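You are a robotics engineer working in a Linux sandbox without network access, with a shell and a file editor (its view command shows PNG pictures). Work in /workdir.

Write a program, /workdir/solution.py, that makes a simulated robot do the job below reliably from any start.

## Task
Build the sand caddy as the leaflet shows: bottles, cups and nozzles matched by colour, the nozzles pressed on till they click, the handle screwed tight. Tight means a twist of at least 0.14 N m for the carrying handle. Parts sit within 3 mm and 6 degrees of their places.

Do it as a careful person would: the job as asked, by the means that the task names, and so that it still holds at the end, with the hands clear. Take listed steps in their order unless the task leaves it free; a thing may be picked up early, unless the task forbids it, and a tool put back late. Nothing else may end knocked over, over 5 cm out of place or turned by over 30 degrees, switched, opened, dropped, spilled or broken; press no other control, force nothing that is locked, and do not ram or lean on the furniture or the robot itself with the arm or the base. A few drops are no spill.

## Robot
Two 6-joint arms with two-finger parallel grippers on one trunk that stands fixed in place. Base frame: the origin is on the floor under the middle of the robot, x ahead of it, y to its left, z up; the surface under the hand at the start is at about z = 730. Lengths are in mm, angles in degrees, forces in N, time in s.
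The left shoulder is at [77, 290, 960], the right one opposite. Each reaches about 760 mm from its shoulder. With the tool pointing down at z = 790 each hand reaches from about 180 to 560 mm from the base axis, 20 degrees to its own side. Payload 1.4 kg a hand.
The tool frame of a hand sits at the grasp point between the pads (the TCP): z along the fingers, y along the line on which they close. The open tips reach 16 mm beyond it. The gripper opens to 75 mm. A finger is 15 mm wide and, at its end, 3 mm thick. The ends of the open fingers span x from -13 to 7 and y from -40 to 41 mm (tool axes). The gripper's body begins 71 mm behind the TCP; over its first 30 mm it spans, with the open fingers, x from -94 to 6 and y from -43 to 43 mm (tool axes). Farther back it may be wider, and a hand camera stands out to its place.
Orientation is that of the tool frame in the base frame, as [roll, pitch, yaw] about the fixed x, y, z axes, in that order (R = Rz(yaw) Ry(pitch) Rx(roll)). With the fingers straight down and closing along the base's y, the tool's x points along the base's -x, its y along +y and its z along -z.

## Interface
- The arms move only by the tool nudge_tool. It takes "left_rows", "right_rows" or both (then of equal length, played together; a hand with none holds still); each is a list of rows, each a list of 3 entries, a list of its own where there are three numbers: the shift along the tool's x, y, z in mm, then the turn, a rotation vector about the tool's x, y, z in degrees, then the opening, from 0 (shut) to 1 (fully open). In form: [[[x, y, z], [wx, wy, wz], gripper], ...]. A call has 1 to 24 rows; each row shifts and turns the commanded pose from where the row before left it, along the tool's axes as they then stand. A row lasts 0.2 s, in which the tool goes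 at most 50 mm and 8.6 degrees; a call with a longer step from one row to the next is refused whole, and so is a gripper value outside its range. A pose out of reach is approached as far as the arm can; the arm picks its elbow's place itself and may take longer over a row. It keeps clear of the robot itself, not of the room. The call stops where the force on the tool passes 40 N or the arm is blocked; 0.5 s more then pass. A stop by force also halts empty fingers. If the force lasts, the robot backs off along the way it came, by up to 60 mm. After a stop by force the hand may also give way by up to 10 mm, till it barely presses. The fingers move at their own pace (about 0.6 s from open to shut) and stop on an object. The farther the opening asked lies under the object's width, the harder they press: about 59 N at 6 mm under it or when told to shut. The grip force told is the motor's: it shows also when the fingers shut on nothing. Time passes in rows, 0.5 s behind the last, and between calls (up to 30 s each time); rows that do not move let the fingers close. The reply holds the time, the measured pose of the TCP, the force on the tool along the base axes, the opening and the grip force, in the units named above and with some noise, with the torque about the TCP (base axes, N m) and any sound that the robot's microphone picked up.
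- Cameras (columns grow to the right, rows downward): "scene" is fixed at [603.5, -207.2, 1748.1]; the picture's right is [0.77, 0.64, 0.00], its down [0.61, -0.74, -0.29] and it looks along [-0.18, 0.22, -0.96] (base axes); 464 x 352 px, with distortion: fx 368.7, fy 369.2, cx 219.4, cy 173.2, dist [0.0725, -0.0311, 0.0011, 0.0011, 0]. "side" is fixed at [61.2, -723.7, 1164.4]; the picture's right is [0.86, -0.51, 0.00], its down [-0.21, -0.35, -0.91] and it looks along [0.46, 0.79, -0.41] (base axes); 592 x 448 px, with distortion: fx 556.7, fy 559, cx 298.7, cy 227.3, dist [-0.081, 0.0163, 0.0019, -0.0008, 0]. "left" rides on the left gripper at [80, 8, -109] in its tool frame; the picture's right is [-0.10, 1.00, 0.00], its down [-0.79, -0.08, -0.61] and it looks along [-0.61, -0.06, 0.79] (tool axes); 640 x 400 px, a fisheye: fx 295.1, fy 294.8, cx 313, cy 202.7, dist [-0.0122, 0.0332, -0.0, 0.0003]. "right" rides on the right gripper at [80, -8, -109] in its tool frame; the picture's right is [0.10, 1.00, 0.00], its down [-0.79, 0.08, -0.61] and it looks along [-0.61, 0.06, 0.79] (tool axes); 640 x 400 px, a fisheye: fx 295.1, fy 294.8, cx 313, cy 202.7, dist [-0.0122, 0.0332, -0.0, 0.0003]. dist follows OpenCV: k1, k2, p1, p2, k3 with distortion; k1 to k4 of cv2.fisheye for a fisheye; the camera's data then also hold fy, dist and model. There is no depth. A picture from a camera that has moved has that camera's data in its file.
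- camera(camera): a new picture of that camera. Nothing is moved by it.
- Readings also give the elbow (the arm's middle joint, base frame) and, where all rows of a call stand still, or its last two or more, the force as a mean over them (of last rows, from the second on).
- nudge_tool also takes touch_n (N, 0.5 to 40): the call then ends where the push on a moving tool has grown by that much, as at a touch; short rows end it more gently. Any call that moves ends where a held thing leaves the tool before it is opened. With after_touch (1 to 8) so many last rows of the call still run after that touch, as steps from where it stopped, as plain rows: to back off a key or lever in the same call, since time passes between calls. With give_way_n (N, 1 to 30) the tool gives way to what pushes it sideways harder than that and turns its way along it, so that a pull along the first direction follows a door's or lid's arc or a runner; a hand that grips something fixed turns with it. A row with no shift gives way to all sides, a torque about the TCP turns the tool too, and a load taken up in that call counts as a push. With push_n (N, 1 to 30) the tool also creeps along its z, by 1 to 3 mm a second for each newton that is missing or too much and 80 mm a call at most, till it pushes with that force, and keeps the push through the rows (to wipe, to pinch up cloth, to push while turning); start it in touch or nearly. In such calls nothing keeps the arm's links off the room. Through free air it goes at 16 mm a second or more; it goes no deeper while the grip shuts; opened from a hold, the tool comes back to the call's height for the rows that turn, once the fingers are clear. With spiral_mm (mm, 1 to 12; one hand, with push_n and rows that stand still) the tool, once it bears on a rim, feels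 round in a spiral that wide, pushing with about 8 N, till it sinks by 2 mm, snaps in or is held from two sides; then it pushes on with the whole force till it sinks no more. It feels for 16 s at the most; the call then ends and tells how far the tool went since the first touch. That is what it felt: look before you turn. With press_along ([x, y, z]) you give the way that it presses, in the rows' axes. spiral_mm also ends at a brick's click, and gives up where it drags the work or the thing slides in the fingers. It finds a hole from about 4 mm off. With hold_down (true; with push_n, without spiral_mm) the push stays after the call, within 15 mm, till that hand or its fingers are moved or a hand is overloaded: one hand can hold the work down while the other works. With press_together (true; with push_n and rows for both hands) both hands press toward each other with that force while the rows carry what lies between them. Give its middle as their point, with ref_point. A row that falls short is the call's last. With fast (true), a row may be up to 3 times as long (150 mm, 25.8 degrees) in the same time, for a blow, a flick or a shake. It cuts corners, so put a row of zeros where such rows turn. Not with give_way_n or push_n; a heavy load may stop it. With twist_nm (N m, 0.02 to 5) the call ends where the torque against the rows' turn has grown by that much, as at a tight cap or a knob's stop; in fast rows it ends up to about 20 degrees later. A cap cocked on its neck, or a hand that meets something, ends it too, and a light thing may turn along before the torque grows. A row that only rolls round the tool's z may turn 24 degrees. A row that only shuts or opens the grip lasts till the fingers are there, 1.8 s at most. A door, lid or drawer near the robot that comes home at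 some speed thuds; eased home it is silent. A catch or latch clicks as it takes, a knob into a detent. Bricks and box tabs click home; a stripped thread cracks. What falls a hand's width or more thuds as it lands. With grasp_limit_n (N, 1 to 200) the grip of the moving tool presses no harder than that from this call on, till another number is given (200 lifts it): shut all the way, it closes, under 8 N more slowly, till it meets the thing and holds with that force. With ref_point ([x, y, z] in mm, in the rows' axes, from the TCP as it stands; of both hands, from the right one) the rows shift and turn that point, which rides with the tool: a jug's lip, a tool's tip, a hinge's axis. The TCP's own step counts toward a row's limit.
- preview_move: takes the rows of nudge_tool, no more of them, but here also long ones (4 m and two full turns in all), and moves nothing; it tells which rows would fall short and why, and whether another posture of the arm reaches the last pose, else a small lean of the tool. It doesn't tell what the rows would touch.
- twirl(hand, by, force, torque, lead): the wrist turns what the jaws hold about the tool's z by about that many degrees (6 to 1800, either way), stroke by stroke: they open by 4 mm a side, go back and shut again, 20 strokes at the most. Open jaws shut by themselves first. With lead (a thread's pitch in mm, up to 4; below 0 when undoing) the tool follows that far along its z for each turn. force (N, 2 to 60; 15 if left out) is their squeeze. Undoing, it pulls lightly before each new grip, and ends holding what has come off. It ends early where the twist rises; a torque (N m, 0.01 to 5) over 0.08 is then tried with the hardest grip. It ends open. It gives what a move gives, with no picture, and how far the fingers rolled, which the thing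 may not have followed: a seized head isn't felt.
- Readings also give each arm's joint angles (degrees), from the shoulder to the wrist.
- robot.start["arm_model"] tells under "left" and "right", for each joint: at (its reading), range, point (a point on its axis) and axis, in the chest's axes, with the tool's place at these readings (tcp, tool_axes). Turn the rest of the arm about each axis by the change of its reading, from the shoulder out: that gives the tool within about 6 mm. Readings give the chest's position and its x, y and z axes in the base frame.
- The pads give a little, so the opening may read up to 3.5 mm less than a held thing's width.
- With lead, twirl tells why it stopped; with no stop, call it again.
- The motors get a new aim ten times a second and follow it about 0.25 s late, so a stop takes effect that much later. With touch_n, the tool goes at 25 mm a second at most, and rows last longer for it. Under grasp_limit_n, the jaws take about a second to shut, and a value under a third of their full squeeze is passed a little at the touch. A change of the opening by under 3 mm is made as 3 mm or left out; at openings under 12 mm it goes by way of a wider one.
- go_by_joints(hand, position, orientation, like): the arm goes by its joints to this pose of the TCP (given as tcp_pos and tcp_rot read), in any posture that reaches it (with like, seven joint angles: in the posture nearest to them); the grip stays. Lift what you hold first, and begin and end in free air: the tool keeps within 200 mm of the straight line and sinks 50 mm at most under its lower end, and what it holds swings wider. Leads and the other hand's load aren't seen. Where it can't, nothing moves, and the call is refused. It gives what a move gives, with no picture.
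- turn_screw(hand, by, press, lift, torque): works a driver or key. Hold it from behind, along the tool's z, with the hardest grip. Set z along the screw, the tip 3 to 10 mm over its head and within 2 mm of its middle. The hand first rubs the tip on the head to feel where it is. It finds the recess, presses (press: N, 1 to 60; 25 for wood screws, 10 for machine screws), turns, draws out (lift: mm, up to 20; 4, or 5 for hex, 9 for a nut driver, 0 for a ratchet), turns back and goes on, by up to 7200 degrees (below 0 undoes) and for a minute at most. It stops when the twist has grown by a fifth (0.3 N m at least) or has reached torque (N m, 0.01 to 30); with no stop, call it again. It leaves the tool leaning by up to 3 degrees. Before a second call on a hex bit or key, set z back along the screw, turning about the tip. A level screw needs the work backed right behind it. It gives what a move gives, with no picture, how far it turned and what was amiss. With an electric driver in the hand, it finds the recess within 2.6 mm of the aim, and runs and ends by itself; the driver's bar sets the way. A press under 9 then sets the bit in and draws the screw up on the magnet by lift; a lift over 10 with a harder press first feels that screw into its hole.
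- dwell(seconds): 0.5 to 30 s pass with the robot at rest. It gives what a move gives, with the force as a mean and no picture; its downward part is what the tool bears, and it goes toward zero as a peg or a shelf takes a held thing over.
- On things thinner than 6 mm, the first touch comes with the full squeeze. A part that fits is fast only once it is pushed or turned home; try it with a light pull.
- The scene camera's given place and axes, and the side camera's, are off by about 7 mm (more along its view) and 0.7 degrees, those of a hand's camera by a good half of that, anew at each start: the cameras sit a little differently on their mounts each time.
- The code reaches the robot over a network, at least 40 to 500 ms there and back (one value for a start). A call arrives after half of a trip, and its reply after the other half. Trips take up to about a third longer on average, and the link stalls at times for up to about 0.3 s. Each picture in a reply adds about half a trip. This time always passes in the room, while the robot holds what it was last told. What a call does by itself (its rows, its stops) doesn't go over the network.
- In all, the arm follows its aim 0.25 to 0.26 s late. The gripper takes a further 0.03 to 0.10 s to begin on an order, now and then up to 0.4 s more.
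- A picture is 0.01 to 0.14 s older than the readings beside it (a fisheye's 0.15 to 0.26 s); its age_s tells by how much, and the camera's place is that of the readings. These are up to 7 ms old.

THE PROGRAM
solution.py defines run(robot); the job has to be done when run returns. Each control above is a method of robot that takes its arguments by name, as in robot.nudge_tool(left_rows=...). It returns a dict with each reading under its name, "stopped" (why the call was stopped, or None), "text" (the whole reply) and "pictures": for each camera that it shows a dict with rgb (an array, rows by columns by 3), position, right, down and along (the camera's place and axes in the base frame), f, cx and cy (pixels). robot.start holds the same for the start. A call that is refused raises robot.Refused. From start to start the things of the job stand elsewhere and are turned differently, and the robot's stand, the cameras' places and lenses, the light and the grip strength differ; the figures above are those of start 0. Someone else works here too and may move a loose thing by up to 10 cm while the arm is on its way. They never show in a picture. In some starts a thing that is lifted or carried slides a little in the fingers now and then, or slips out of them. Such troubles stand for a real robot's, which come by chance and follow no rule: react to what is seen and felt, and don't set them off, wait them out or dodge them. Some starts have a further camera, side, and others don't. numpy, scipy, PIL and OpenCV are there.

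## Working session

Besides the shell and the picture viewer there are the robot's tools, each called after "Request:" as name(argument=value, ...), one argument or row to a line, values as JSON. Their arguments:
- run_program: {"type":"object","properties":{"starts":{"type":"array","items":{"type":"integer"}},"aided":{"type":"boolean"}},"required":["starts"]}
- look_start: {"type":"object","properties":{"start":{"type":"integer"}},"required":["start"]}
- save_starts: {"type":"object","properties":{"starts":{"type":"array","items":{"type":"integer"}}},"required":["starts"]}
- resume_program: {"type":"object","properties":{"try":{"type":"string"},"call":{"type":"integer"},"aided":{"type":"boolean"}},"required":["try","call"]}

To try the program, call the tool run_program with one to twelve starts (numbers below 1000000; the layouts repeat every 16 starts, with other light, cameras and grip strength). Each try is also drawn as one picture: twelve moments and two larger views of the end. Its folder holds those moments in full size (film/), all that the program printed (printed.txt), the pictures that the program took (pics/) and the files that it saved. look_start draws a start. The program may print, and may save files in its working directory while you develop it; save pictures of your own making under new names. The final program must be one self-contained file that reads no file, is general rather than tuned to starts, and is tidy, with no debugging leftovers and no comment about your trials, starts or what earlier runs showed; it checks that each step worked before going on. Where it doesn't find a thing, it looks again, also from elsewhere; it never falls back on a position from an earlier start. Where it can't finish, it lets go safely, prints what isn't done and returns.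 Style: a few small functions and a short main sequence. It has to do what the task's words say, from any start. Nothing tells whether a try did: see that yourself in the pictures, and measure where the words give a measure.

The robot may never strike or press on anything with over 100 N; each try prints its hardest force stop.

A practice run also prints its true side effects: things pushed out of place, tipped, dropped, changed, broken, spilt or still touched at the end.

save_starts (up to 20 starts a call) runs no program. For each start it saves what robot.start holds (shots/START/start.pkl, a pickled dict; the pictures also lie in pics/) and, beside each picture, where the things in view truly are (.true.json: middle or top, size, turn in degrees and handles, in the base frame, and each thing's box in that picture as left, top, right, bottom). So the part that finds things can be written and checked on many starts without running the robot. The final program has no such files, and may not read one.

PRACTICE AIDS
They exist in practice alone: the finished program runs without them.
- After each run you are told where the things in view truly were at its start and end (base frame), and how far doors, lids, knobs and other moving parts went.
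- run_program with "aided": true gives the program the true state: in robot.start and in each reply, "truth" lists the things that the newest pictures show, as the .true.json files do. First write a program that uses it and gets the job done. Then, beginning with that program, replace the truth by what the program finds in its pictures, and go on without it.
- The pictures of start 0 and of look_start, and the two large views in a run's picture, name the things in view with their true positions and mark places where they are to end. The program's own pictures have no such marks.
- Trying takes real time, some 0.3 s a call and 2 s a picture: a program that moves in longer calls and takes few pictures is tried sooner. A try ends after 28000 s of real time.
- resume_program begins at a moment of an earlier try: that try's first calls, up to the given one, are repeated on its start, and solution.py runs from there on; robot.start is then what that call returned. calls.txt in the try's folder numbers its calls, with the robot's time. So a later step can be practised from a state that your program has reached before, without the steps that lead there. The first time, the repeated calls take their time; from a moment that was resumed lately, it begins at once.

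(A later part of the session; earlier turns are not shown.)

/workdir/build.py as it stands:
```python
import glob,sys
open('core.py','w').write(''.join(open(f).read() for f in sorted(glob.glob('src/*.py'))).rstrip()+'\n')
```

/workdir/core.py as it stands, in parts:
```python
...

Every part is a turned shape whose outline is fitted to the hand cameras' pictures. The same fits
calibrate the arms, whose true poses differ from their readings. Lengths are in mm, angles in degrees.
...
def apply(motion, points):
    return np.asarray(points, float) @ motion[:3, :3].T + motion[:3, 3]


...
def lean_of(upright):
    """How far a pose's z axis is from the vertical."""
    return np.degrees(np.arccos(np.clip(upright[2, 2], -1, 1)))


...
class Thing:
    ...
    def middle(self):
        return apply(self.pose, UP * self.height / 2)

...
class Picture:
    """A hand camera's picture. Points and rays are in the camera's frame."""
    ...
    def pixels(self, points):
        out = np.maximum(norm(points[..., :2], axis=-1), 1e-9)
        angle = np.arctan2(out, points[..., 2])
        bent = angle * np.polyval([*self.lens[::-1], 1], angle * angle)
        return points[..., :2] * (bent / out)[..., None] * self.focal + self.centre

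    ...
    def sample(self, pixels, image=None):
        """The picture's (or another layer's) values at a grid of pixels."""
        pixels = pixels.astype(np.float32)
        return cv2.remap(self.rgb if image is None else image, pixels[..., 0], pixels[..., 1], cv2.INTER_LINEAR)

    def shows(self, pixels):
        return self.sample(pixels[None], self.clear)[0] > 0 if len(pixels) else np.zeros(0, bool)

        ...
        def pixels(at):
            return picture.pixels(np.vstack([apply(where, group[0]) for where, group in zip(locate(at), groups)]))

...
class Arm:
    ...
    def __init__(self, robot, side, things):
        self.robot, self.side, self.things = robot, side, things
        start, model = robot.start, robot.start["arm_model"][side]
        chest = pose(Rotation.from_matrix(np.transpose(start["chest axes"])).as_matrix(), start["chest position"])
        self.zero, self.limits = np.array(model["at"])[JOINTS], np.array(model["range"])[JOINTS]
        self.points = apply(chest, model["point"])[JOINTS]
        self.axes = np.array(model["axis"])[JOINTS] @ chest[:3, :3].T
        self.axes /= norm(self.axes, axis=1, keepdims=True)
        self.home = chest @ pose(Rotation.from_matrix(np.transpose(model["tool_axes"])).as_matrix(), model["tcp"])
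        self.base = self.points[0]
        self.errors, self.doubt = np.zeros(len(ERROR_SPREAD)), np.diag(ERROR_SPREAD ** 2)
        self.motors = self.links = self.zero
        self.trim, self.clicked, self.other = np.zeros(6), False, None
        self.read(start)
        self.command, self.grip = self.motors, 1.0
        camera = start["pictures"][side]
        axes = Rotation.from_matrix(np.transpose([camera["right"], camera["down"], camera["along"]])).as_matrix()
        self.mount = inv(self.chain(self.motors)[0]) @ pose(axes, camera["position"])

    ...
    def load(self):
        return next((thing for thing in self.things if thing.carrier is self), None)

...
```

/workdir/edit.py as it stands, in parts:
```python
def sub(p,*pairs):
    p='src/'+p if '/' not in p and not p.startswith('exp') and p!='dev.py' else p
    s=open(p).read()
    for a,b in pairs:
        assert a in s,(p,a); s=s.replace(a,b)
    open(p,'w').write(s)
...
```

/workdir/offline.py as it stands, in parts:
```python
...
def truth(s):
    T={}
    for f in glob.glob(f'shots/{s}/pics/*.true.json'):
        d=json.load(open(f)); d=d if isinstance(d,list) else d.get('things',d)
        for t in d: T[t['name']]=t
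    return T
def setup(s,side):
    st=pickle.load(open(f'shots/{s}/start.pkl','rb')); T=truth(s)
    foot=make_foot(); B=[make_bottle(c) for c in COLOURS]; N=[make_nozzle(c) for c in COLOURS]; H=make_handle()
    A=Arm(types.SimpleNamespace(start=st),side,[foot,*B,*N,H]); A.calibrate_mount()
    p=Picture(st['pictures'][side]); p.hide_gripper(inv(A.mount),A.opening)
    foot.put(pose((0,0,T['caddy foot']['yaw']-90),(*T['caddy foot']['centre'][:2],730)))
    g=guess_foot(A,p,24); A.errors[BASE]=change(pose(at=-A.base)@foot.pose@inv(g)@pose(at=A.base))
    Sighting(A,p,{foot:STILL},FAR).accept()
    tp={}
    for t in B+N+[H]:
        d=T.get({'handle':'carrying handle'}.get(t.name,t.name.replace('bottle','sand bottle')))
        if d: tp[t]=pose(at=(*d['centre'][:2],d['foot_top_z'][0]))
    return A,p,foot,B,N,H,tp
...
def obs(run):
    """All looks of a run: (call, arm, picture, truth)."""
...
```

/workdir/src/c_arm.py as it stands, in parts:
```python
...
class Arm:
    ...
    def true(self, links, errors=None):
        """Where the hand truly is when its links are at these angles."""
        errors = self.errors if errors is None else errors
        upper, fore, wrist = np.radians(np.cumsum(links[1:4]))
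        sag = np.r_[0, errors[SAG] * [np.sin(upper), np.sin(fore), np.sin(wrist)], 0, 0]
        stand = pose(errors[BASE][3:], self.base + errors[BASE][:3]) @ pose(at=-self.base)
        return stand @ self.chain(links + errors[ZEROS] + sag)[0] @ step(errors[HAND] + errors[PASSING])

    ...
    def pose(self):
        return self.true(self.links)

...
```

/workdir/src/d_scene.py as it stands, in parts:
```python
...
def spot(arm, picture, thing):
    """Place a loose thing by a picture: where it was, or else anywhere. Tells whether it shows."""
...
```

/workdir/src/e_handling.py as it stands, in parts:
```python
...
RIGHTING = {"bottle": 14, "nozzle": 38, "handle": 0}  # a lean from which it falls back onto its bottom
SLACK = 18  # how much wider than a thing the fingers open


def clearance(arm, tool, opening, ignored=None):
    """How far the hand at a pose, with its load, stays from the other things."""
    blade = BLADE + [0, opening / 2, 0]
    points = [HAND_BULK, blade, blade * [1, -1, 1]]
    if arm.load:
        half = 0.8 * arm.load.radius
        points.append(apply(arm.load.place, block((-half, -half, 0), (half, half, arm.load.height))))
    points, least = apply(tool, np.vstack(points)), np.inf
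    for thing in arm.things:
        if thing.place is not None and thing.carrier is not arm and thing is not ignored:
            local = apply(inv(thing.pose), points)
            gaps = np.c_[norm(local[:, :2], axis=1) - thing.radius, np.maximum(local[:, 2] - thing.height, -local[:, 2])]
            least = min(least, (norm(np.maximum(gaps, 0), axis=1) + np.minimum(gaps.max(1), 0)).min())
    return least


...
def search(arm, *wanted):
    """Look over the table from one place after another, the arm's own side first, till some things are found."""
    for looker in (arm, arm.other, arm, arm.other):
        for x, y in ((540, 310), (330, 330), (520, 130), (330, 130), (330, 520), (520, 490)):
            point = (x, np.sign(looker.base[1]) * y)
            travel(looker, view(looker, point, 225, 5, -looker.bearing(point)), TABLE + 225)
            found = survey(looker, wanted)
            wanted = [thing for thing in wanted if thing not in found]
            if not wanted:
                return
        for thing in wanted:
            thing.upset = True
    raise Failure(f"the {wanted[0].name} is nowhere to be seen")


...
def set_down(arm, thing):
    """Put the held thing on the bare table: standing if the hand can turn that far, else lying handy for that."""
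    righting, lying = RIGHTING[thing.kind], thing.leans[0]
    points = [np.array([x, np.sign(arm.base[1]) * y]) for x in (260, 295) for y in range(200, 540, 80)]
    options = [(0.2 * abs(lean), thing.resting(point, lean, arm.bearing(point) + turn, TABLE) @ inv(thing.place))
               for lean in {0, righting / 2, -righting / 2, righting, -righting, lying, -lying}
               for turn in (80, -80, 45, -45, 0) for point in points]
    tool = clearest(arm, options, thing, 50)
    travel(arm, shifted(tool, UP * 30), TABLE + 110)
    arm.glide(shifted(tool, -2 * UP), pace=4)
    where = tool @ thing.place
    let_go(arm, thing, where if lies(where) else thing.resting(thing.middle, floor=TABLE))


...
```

View /workdir/pics/m.png

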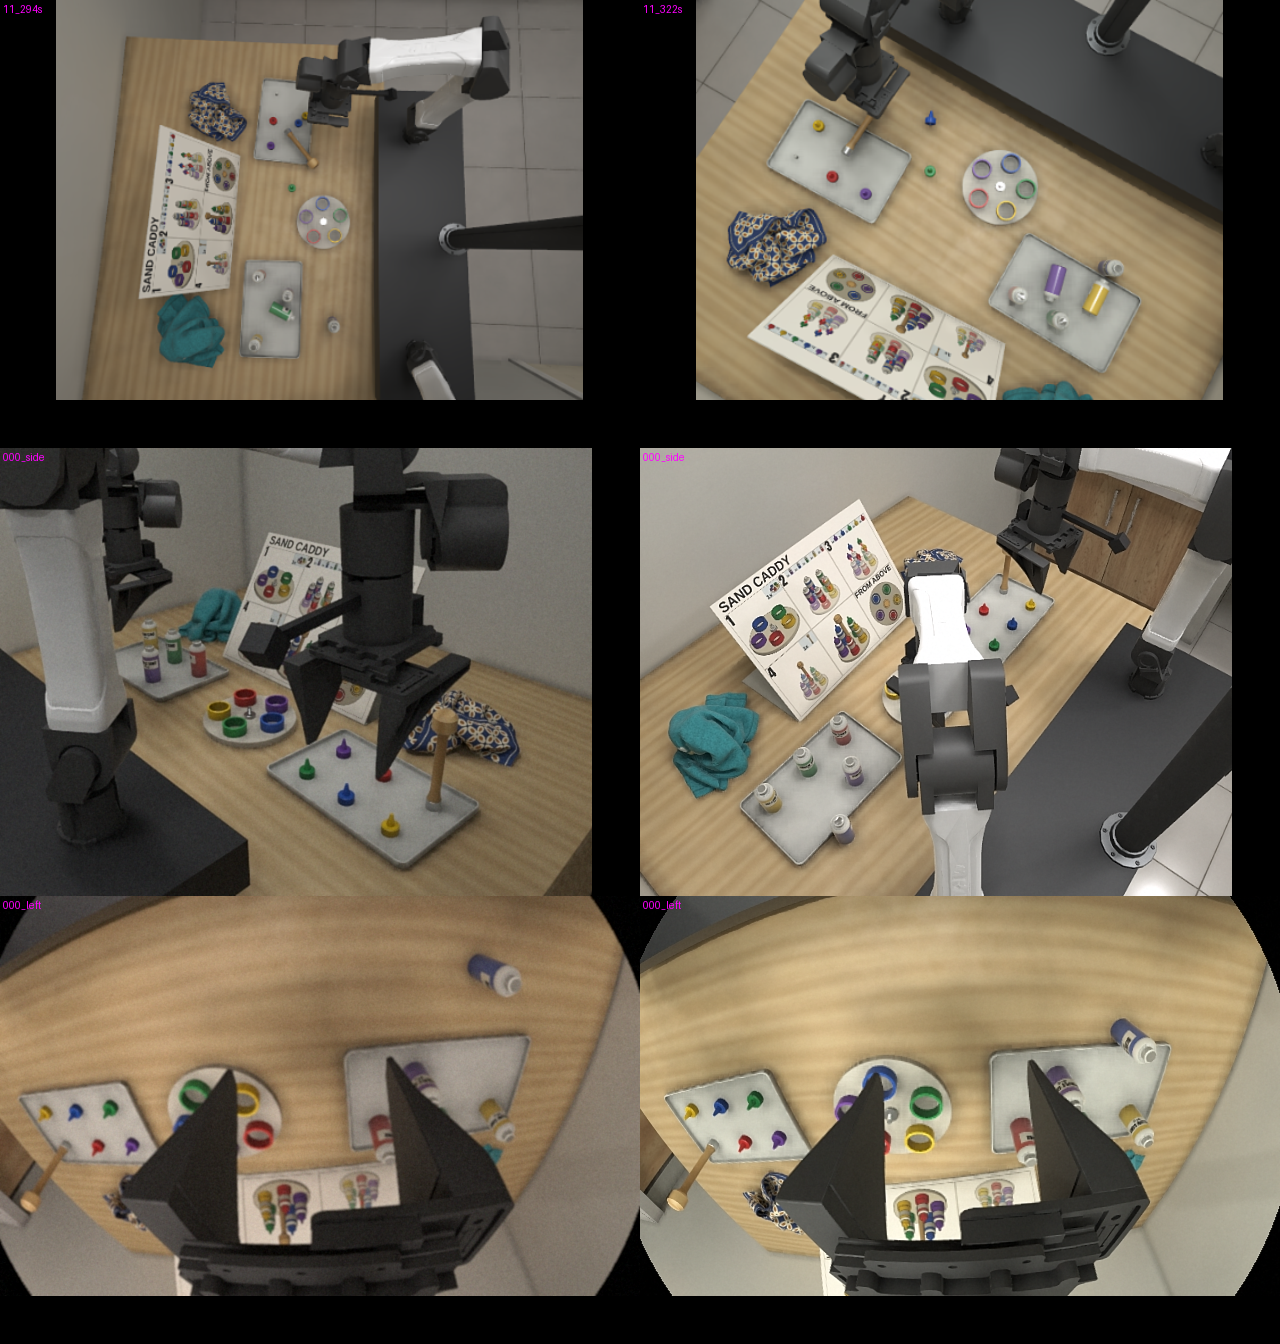

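```bash
cd /workdir && cat > t30.py <<'E'
import pickle,numpy as np,cv2
from core import *
tiles=[]
for s in (7,13,0,12):
    st=pickle.load(open(f'shots/{s}/start.pkl','rb')); d=st['pictures']['left']; P=Picture(d)
    R=np.transpose([d['right'],d['down'],d['along']]); 
    ys,xs=np.meshgrid(np.arange(900,-100,-2),np.arange(900,100,-2))
    pts=np.stack([xs,ys,0*xs+730],-1)-np.array(d['position'])
    px=P.pixels(pts@R); im=np.clip(P.sample(px),0,255).astype(np.uint8)[...,::-1].copy()
    for y in range(0,900,100): cv2.line(im,((900-y)//2,0),((900-y)//2,10),(0,0,255)); cv2.putText(im,str(y),((900-y)//2-12,22),0,0.35,(0,0,255))
    cv2.putText(im,f's{s}',(5,390),0,0.6,(0,0,255)); tiles.append(im)
cv2.imwrite('pics/m.png',np.vstack([np.hstack(tiles[:2]),np.hstack(tiles[2:])]))
E
python3 t30.py
```

```text
(no output)
```

View /workdir/pics/m.png

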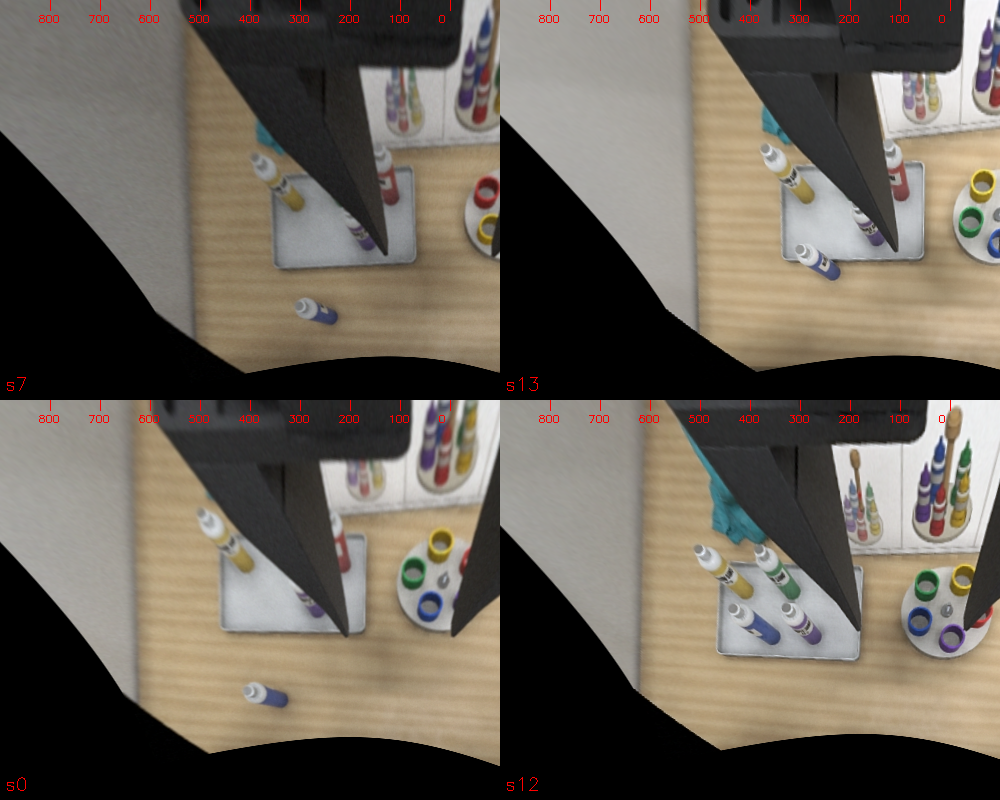

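```bash
cd /workdir && cat offline.py edit.py; python3 - <<'E'
import json
for s in range(16):
    T={}
    for c in ('scene','side','left','right'):
        try:
            for t in json.load(open(f'/workdir/shots/{s}/pics/000_{c}.true.json'))['things'] if isinstance(json.load(open(f'/workdir/shots/{s}/pics/000_{c}.true.json')),dict) else json.load(open(f'/workdir/shots/{s}/pics/000_{c}.true.json')): T[t['name']]=t
        except Exception as e: pass
    print(s,[T[n]['centre'][:2] if n in T else None for n in ('bottle tray','blue sand bottle','yellow sand bottle','nozzle tray','caddy foot')])
E
ls runs/029_start7/obs | tail -14
```

```text
import pickle,types,json,glob
from core import *
np.set_printoptions(precision=2,suppress=True,linewidth=220)
def truth(s):
    T={}
    for f in glob.glob(f'shots/{s}/pics/*.true.json'):
        d=json.load(open(f)); d=d if isinstance(d,list) else d.get('things',d)
        for t in d: T[t['name']]=t
    return T
def setup(s,side):
    st=pickle.load(open(f'shots/{s}/start.pkl','rb')); T=truth(s)
    foot=make_foot(); B=[make_bottle(c) for c in COLOURS]; N=[make_nozzle(c) for c in COLOURS]; H=make_handle()
    A=Arm(types.SimpleNamespace(start=st),side,[foot,*B,*N,H]); A.calibrate_mount()
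    p=Picture(st['pictures'][side]); p.hide_gripper(inv(A.mount),A.opening)
    foot.put(pose((0,0,T['caddy foot']['yaw']-90),(*T['caddy foot']['centre'][:2],730)))
    g=guess_foot(A,p,24); A.errors[BASE]=change(pose(at=-A.base)@foot.pose@inv(g)@pose(at=A.base))
    Sighting(A,p,{foot:STILL},FAR).accept()
    tp={}
    for t in B+N+[H]:
        d=T.get({'handle':'carrying handle'}.get(t.name,t.name.replace('bottle','sand bottle')))
        if d: tp[t]=pose(at=(*d['centre'][:2],d['foot_top_z'][0]))
    return A,p,foot,B,N,H,tp
def from_run(run,ckpt,call,side,opening=52):
    n,arms=pickle.load(open(f'runs/{run}/{ckpt}.pkl','rb')); A=arms[side=='right']
    st=pickle.load(open('shots/0/start.pkl','rb')); A0=Arm(types.SimpleNamespace(start=st),side,[])
    d=json.load(open(f'runs/{run}/pics/{call:03d}_{side}.json')); d['rgb']=cv2.imread(f'runs/{run}/pics/{call:03d}_{side}.png')[...,::-1]
    cam=pose(Rotation.from_matrix(np.transpose([d['right'],d['down'],d['along']])).as_matrix(),d['position'])
    A.links=A.motors=A.solve(cam@inv(A0.mount),None,lambda a:A.chain(a)[0]); A.opening=opening
    p=Picture(d); p.hide_gripper(inv(A.mount),opening); return A,p
def draw(S,picture,things,size=None):
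    im=cv2.resize(np.clip(picture.rgb,0,255).astype(np.uint8)[...,::-1],None,fx=3,fy=3,interpolation=cv2.INTER_CUBIC)
    scene=dict(zip(S.before,S.in_camera(S.x,S.before)))
    for t in things:
        p,n,pa=outline(picture,scene,t)
        if not len(p): continue
        uv=picture.pixels(apply(scene[t],p)); off,w=picture.edges(uv,n,pa,2)
        for u,o,ww in zip(uv,off,w): cv2.circle(im,tuple(((u+.5)*3-.5).round().astype(int).tolist()),1,(255,255,255) if ww>0 and abs(o)<1.1 else (0,0,255),-1)
    if size:
        u=picture.pixels(apply(scene[things[0]],UP*things[0].height/2))*3; im=cv2.getRectSubPix(im,(size,size),tuple(u.tolist()))
        cv2.putText(im,f'{S.match[things[0]]:.2f}',(3,18),0,.6,(255,0,255),2)
    return im
def obs(run):
    """All looks of a run: (call, arm, picture, truth)."""
    import os
    O=sorted(glob.glob(f'runs/{run}/obs/*.pkl')); P=[f for f in sorted(glob.glob(f'runs/{run}/pics/*.png')) if not os.path.basename(f).startswith('000') and f.endswith(('left.png','right.png'))]
    out=[]
    for o in O:
        A,d,T=pickle.load(open(o,'rb'))
        if 'jpg' in d: d['rgb']=cv2.imdecode(d['jpg'],1)[...,::-1]
        else: d['rgb']=cv2.imread(P[len(P)-len(O)+O.index(o)])[...,::-1]
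        p=Picture(d); p.hide_gripper(inv(A.mount),A.opening); out.append((int(os.path.basename(o)[:3]),A,p,T))
    return out
def sub(p,*pairs):
    p='src/'+p if '/' not in p and not p.startswith('exp') and p!='dev.py' else p
    s=open(p).read()
    for a,b in pairs:
        assert a in s,(p,a); s=s.replace(a,b)
    open(p,'w').write(s)
def cut(p,a,b,new):
    p='src/'+p if not p.startswith('exp') else p; s=open(p).read(); i=s.index(a); j=s.index(b,i) if b else len(s)
    open(p,'w').write(s[:i]+new+s[j:])
0 [[513.0, 321.0], [295.0, 350.0], [553.0, 415.0], [492.0, -254.0], [512.0, 38.0]]
1 [[516.0, 258.0], [453.0, 319.0], [551.0, 354.0], [513.0, -319.0], [526.0, -56.0]]
2 [[457.0, 416.0], [438.0, 436.0], [495.0, 510.0], [461.0, -148.0], [474.0, 110.0]]
3 [[516.0, 329.0], [333.0, 336.0], [554.0, 423.0], [504.0, -231.0], [491.0, 37.0]]
4 [[506.0, 406.0], [449.0, 445.0], [550.0, 499.0], [514.0, -177.0], [492.0, 107.0]]
5 [[466.0, 261.0], [339.0, 346.0], [505.0, 355.0], [465.0, -328.0], [443.0, -34.0]]
6 [[463.0, 321.0], [311.0, 332.0], [503.0, 415.0], [443.0, -245.0], [461.0, 25.0]]
7 [[463.0, 221.0], [278.0, 258.0], [503.0, 315.0], [446.0, -375.0], [453.0, -96.0]]
8 [[452.0, 322.0], [431.0, 394.0], [499.0, 413.0], [447.0, -254.0], [464.0, 32.0]]
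9 [[465.0, 258.0], [398.0, 316.0], [511.0, 350.0], [450.0, -306.0], [448.0, -19.0]]
10 [[463.0, 311.0], [223.0, 341.0], [505.0, 404.0], [460.0, -279.0], [482.0, 63.0]]
11 [[501.0, 361.0], [353.0, 439.0], [535.0, 458.0], [514.0, -204.0], [492.0, 79.0]]
12 [[465.0, 329.0], [418.0, 366.0], [507.0, 422.0], [455.0, -281.0], [465.0, 28.0]]
13 [[461.0, 210.0], [352.0, 256.0], [500.0, 304.0], [447.0, -372.0], [446.0, -69.0]]
14 [[464.0, 252.0], [227.0, 301.0], [505.0, 345.0], [449.0, -327.0], [449.0, -41.0]]
15 [[463.0, 321.0], [285.0, 365.0], [503.0, 415.0], [442.0, -257.0], [458.0, 30.0]]
137.pkl
147.pkl
151.pkl
159.pkl
162.pkl
165.pkl
168.pkl
171.pkl
174.pkl
177.pkl
181.pkl
184.pkl
187.pkl
190.pkl
```

```bash
cd /workdir && python3 - <<'E'
from edit import *
sub('e_handling.py',
('''    """How far the hand at a pose, with its load, stays from the other things."""''','''    """How far the hand at a pose, with its load, stays from the other things and from the table's end."""'''),
('''    points, least = apply(tool, np.vstack(points)), np.inf
    for thing in arm.things:
        if thing.place is not None and thing.carrier is not arm and thing is not ignored:
''','''    points, side = apply(tool, np.vstack(points)), np.sign(arm.base[1])
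    known = [thing for thing in arm.things if thing.place is not None]
    least = max([330, *(side * thing.middle[1] for thing in known)]) + SIDE_ROOM - (side * points[:, 1]).max()
    for thing in known:
        if thing.carrier is not arm and thing is not ignored:
'''),
('''SLACK = 18  # how much wider than a thing the fingers open
''','''SLACK = 18  # how much wider than a thing the fingers open
SIDE_ROOM = 190  # how far the hand may go out beyond the outermost part
'''),
('(330, 520), (520, 490))','(430, 360), (430, 220))'),
('range(200, 540, 80)','range(190, 400, 60)'))
E
python3 build.py && cat > t31.py <<'E'
import sys,time
from offline import *
def tname(t): return {'foot':'caddy foot','handle':'carrying handle'}.get(t.name,t.name.replace('bottle','sand bottle'))
for s in map(int,sys.argv[1:]):
    run=f'029_start{s}'; n0=pickle.load(open(f'runs/{run}/dropped.pkl','rb'))[0]
    O=[o for o in obs(run) if o[0]>n0]; T=O[-1][3]
    print('start',s,{t.name:(T[tname(t)]['centre'],T[tname(t)]['tilt']) for t in O[0][1].things if t.place is None})
    for n,A,p,_ in O:
        out=[]
        for t in [t for t in A.things if t.place is None]:
            t.upset=True; t0=time.process_time(); e,d=A.errors,A.doubt
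            tr=T[tname(t)]; px=p.pixels(apply(inv(A.pose@A.mount),[tr['centre']])); vis=p.shows(px)[0] and norm(tr['centre']-(A.pose@A.mount)[:3,3])<480
            ok=spot(A,p,t)
            if ok: out.append(f'{t.name} OK {(t.middle-tr["centre"]).round()} lean {lean_of(t.pose):.0f} {time.process_time()-t0:.0f}s')
            elif vis: out.append(f'{t.name} MISS {time.process_time()-t0:.0f}s')
            t.place=None; A.errors,A.doubt=e,d
        print('  ',n,A.side,A.pose[:2,3].round(),'; '.join(out),flush=True)
E
(python3 t31.py 7 10 12 > /tmp/a.txt 2>&1 & python3 t31.py 13 14 15 > /tmp/b.txt 2>&1; wait); cat /tmp/a.txt /tmp/b.txt | cut -c1-300
```

```text
start 7 {'purple bottle': ([415.0, 179.0, 772.0], 0), 'green bottle': ([430.0, 232.0, 751.0], 90), 'green nozzle': ([417.0, -150.0, 745.0], 0), 'yellow nozzle': ([380.0, -393.0, 749.0], 0), 'handle': ([391.0, -280.0, 749.0], 86)}
Traceback (most recent call last):
  File "/workdir/t31.py", line 13, in <module>
    ok=spot(A,p,t)
  File "/workdir/core.py", line 807, in spot
    guesses.append(thing.base.pose @ thing.home)
                   ~~~~~~~~~~~~~~~~^~~~~~~~~~~~
ValueError: matmul: Input operand 0 does not have enough dimensions (has 0, gufunc core with signature (n?,k),(k,m?)->(n?,m?) requires 1)
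start 13 {'purple bottle': ([440.0, 173.0, 751.0], 90), 'yellow bottle': ([417.0, 262.0, 751.0], 90), 'blue nozzle': ([256.0, -246.0, 743.0], 90), 'green nozzle': ([364.0, -184.0, 745.0], 0), 'handle': ([352.0, -364.0, 751.0], 93)}
   154 right [ 461. -311.] blue nozzle OK [ 352. -151.    2.] lean 90 8s
   157 right [ 252. -331.] blue nozzle OK [  1. -14.   1.] lean 91 2s; green nozzle OK [ -0. -15.   3.] lean 0 2s; handle MISS 1s
   160 right [ 426. -136.] purple bottle OK [  5. -14.  -0.] lean 91 3s; green nozzle OK [ -1. -19.  -3.] lean 118 2s; handle MISS 0s
   163 right [ 251. -128.] blue nozzle OK [  2. -11.   2.] lean 92 2s; green nozzle OK [ -0. -12.   3.] lean 0 2s; handle MISS 1s
   166 right [ 255. -522.] blue nozzle OK [  1. -18.   1.] lean 91 2s; green nozzle OK [ -1. -20.  -3.] lean 119 2s; handle MISS 0s
   169 right [ 434. -486.] green nozzle OK [  2. -20.   3.] lean 0 2s; handle MISS 0s
   173 left [461. 311.] purple bottle OK [ 5. -9. -2.] lean 91 3s; yellow bottle OK [ 5. -9. -2.] lean 90 2s
   176 left [252. 332.] purple bottle MISS 1s; yellow bottle OK [ 4. -8. -1.] lean 90 1s
   179 left [442. 130.] purple bottle OK [  6. -10.  -2.] lean 90 4s; yellow bottle OK [  5. -10.  -3.] lean 89 4s; green nozzle OK [ 3. -4.  3.] lean 0 2s
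   182 left [252. 129.] purple bottle OK [  6. -12.  -2.] lean 91 1s; yellow bottle MISS 1s
start 14 {'purple bottle': ([416.0, 206.0, 772.0], 0), 'yellow bottle': ([423.0, 258.0, 751.0], 90), 'green nozzle': ([400.0, -240.0, 749.0], 0), 'red nozzle': ([487.0, -321.0, 749.0], 0), 'handle': ([452.0, -334.0, 812.0], 0)}
   169 right [ 462. -310.] green nozzle OK [-12.   6.  -7.] lean 119 2s; red nozzle OK [142. 159.  -4.] lean 90 3s; handle OK [-12.  -1.  -2.] lean 0 0s
   172 right [ 251. -330.] red nozzle OK [-12.  -2.  -1.] lean 0 2s; handle OK [-10.  -1.  -1.] lean 0 0s
   175 right [ 440. -129.] purple bottle OK [10.  1. -0.] lean 0 3s; yellow bottle OK [ 247. -299.   -1.] lean 91 5s; green nozzle OK [-14.  -0.  -7.] lean 119 4s; red nozzle OK [-11.  -1.  -1.] lean 0 5s; handle OK [-11.  -3.  -3.] lean 0 0s
   178 right [ 251. -129.] green nozzle OK [-7.  2. -1.] lean 0 2s; red nozzle OK [-11.  -1.  -1.] lean 0 2s; handle OK [-10.  -2.  -1.] lean 0 1s
   181 right [ 251. -519.] green nozzle OK [-10.  -1.  -1.] lean 0 2s
   184 right [ 435. -484.] green nozzle OK [-9. -1. -1.] lean 0 2s; red nozzle OK [-13.  -4.  -1.] lean 0 2s; handle OK [-13.  -1.  -2.] lean 0 0s
   188 left [461. 310.] purple bottle MISS 2s; yellow bottle OK [ 7.  8. -3.] lean 89 3s
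   191 left [250. 331.] yellow bottle OK [19. 10. -1.] lean 90 3s; handle OK [-18.  -0.  -1.] lean 0 0s
   194 left [442. 131.] purple bottle OK [ 7.  8. -0.] lean 0 3s; yellow bottle OK [10.  8. -2.] lean 88 4s; red nozzle OK [146. 291.  -0.] lean 0 6s
   197 left [252. 131.] yellow bottle MISS 2s; handle OK [-11.  -6.  -2.] lean 0 0s
   200 left [253. 523.] purple bottle OK [-3. 10. -0.] lean 0 1s; yellow bottle OK [ 0.  8. -2.] lean 88 1s
   203 left [442. 490.] purple bottle OK [-1. 12. -1.] lean 0 1s; yellow bottle OK [ 3. 10. -2.] lean 91 2s
start 15 {'purple bottle': ([407.0, 325.0, 751.0], 90), 'red bottle': ([412.0, 225.0, 751.0], 90), 'purple nozzle': ([447.0, -193.0, 749.0], 0), 'green nozzle': ([408.0, -164.0, 749.0], 0), 'handle': ([365.0, -234.0, 752.0], 94)}
Traceback (most recent call last):
  File "/workdir/t31.py", line 13, in <module>
    ok=spot(A,p,t)
  File "/workdir/core.py", line 807, in spot
    guesses.append(thing.base.pose @ thing.home)
                   ~~~~~~~~~~~~~~~~^~~~~~~~~~~~
ValueError: matmul: Input operand 0 does not have enough dimensions (has 0, gufunc core with signature (n?,k),(k,m?)->(n?,m?) requires 1)
```

```bash
cd /workdir && cat > t32.py <<'E'
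from offline import *
tiles=[]
for s in (7,13,15):
    run=f'029_start{s}'; n0=pickle.load(open(f'runs/{run}/dropped.pkl','rb'))[0]
    O=[o for o in obs(run) if o[0]>n0][:4]
    for n,A,p,T in O[1:3]: tiles.append(np.clip(p.rgb,0,255).astype(np.uint8)[...,::-1])
cv2.imwrite('pics/m.png',np.vstack([np.hstack(tiles[i:i+2]) for i in (0,2,4)]))
E
python3 t32.py; cat > t33.py <<'E'
import pickle,glob,numpy as np,sys
from offline import *
for run in sorted(glob.glob('runs/02[0-9]_start*')):
    s=int(run.split('start')[1]); T0=truth(s); seen={}
    for o in sorted(glob.glob(run+'/obs/*.pkl')):
        try: A,d,T=pickle.load(open(o,'rb'))
        except Exception: break
        for n,t in T.items():
            if n in T0 and n not in seen and ('bottle' in n or 'nozzle' in n or 'handle' in n or 'foot' in n):
                dd=np.array(t['centre'])-T0[n]['centre']
                if norm(dd[:2])>12:
                    seen[n]=1
                    if abs(dd[2])<6 and t['centre'][0]>345 or (n=='caddy foot' and t['centre'][0]>345): print(run[5:],o[-7:-4],n,T0[n]['centre'],'->',t['centre'])
E
python3 t33.py | grep -v "^029"
```

```text
021_start1 013 caddy foot [526.0, -56.0, 747.0] -> [457.0, -17.0, 747.0]
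025_start8 360 red nozzle [487.0, -248.0, 749.0] -> [486.0, -182.0, 749.0]
```

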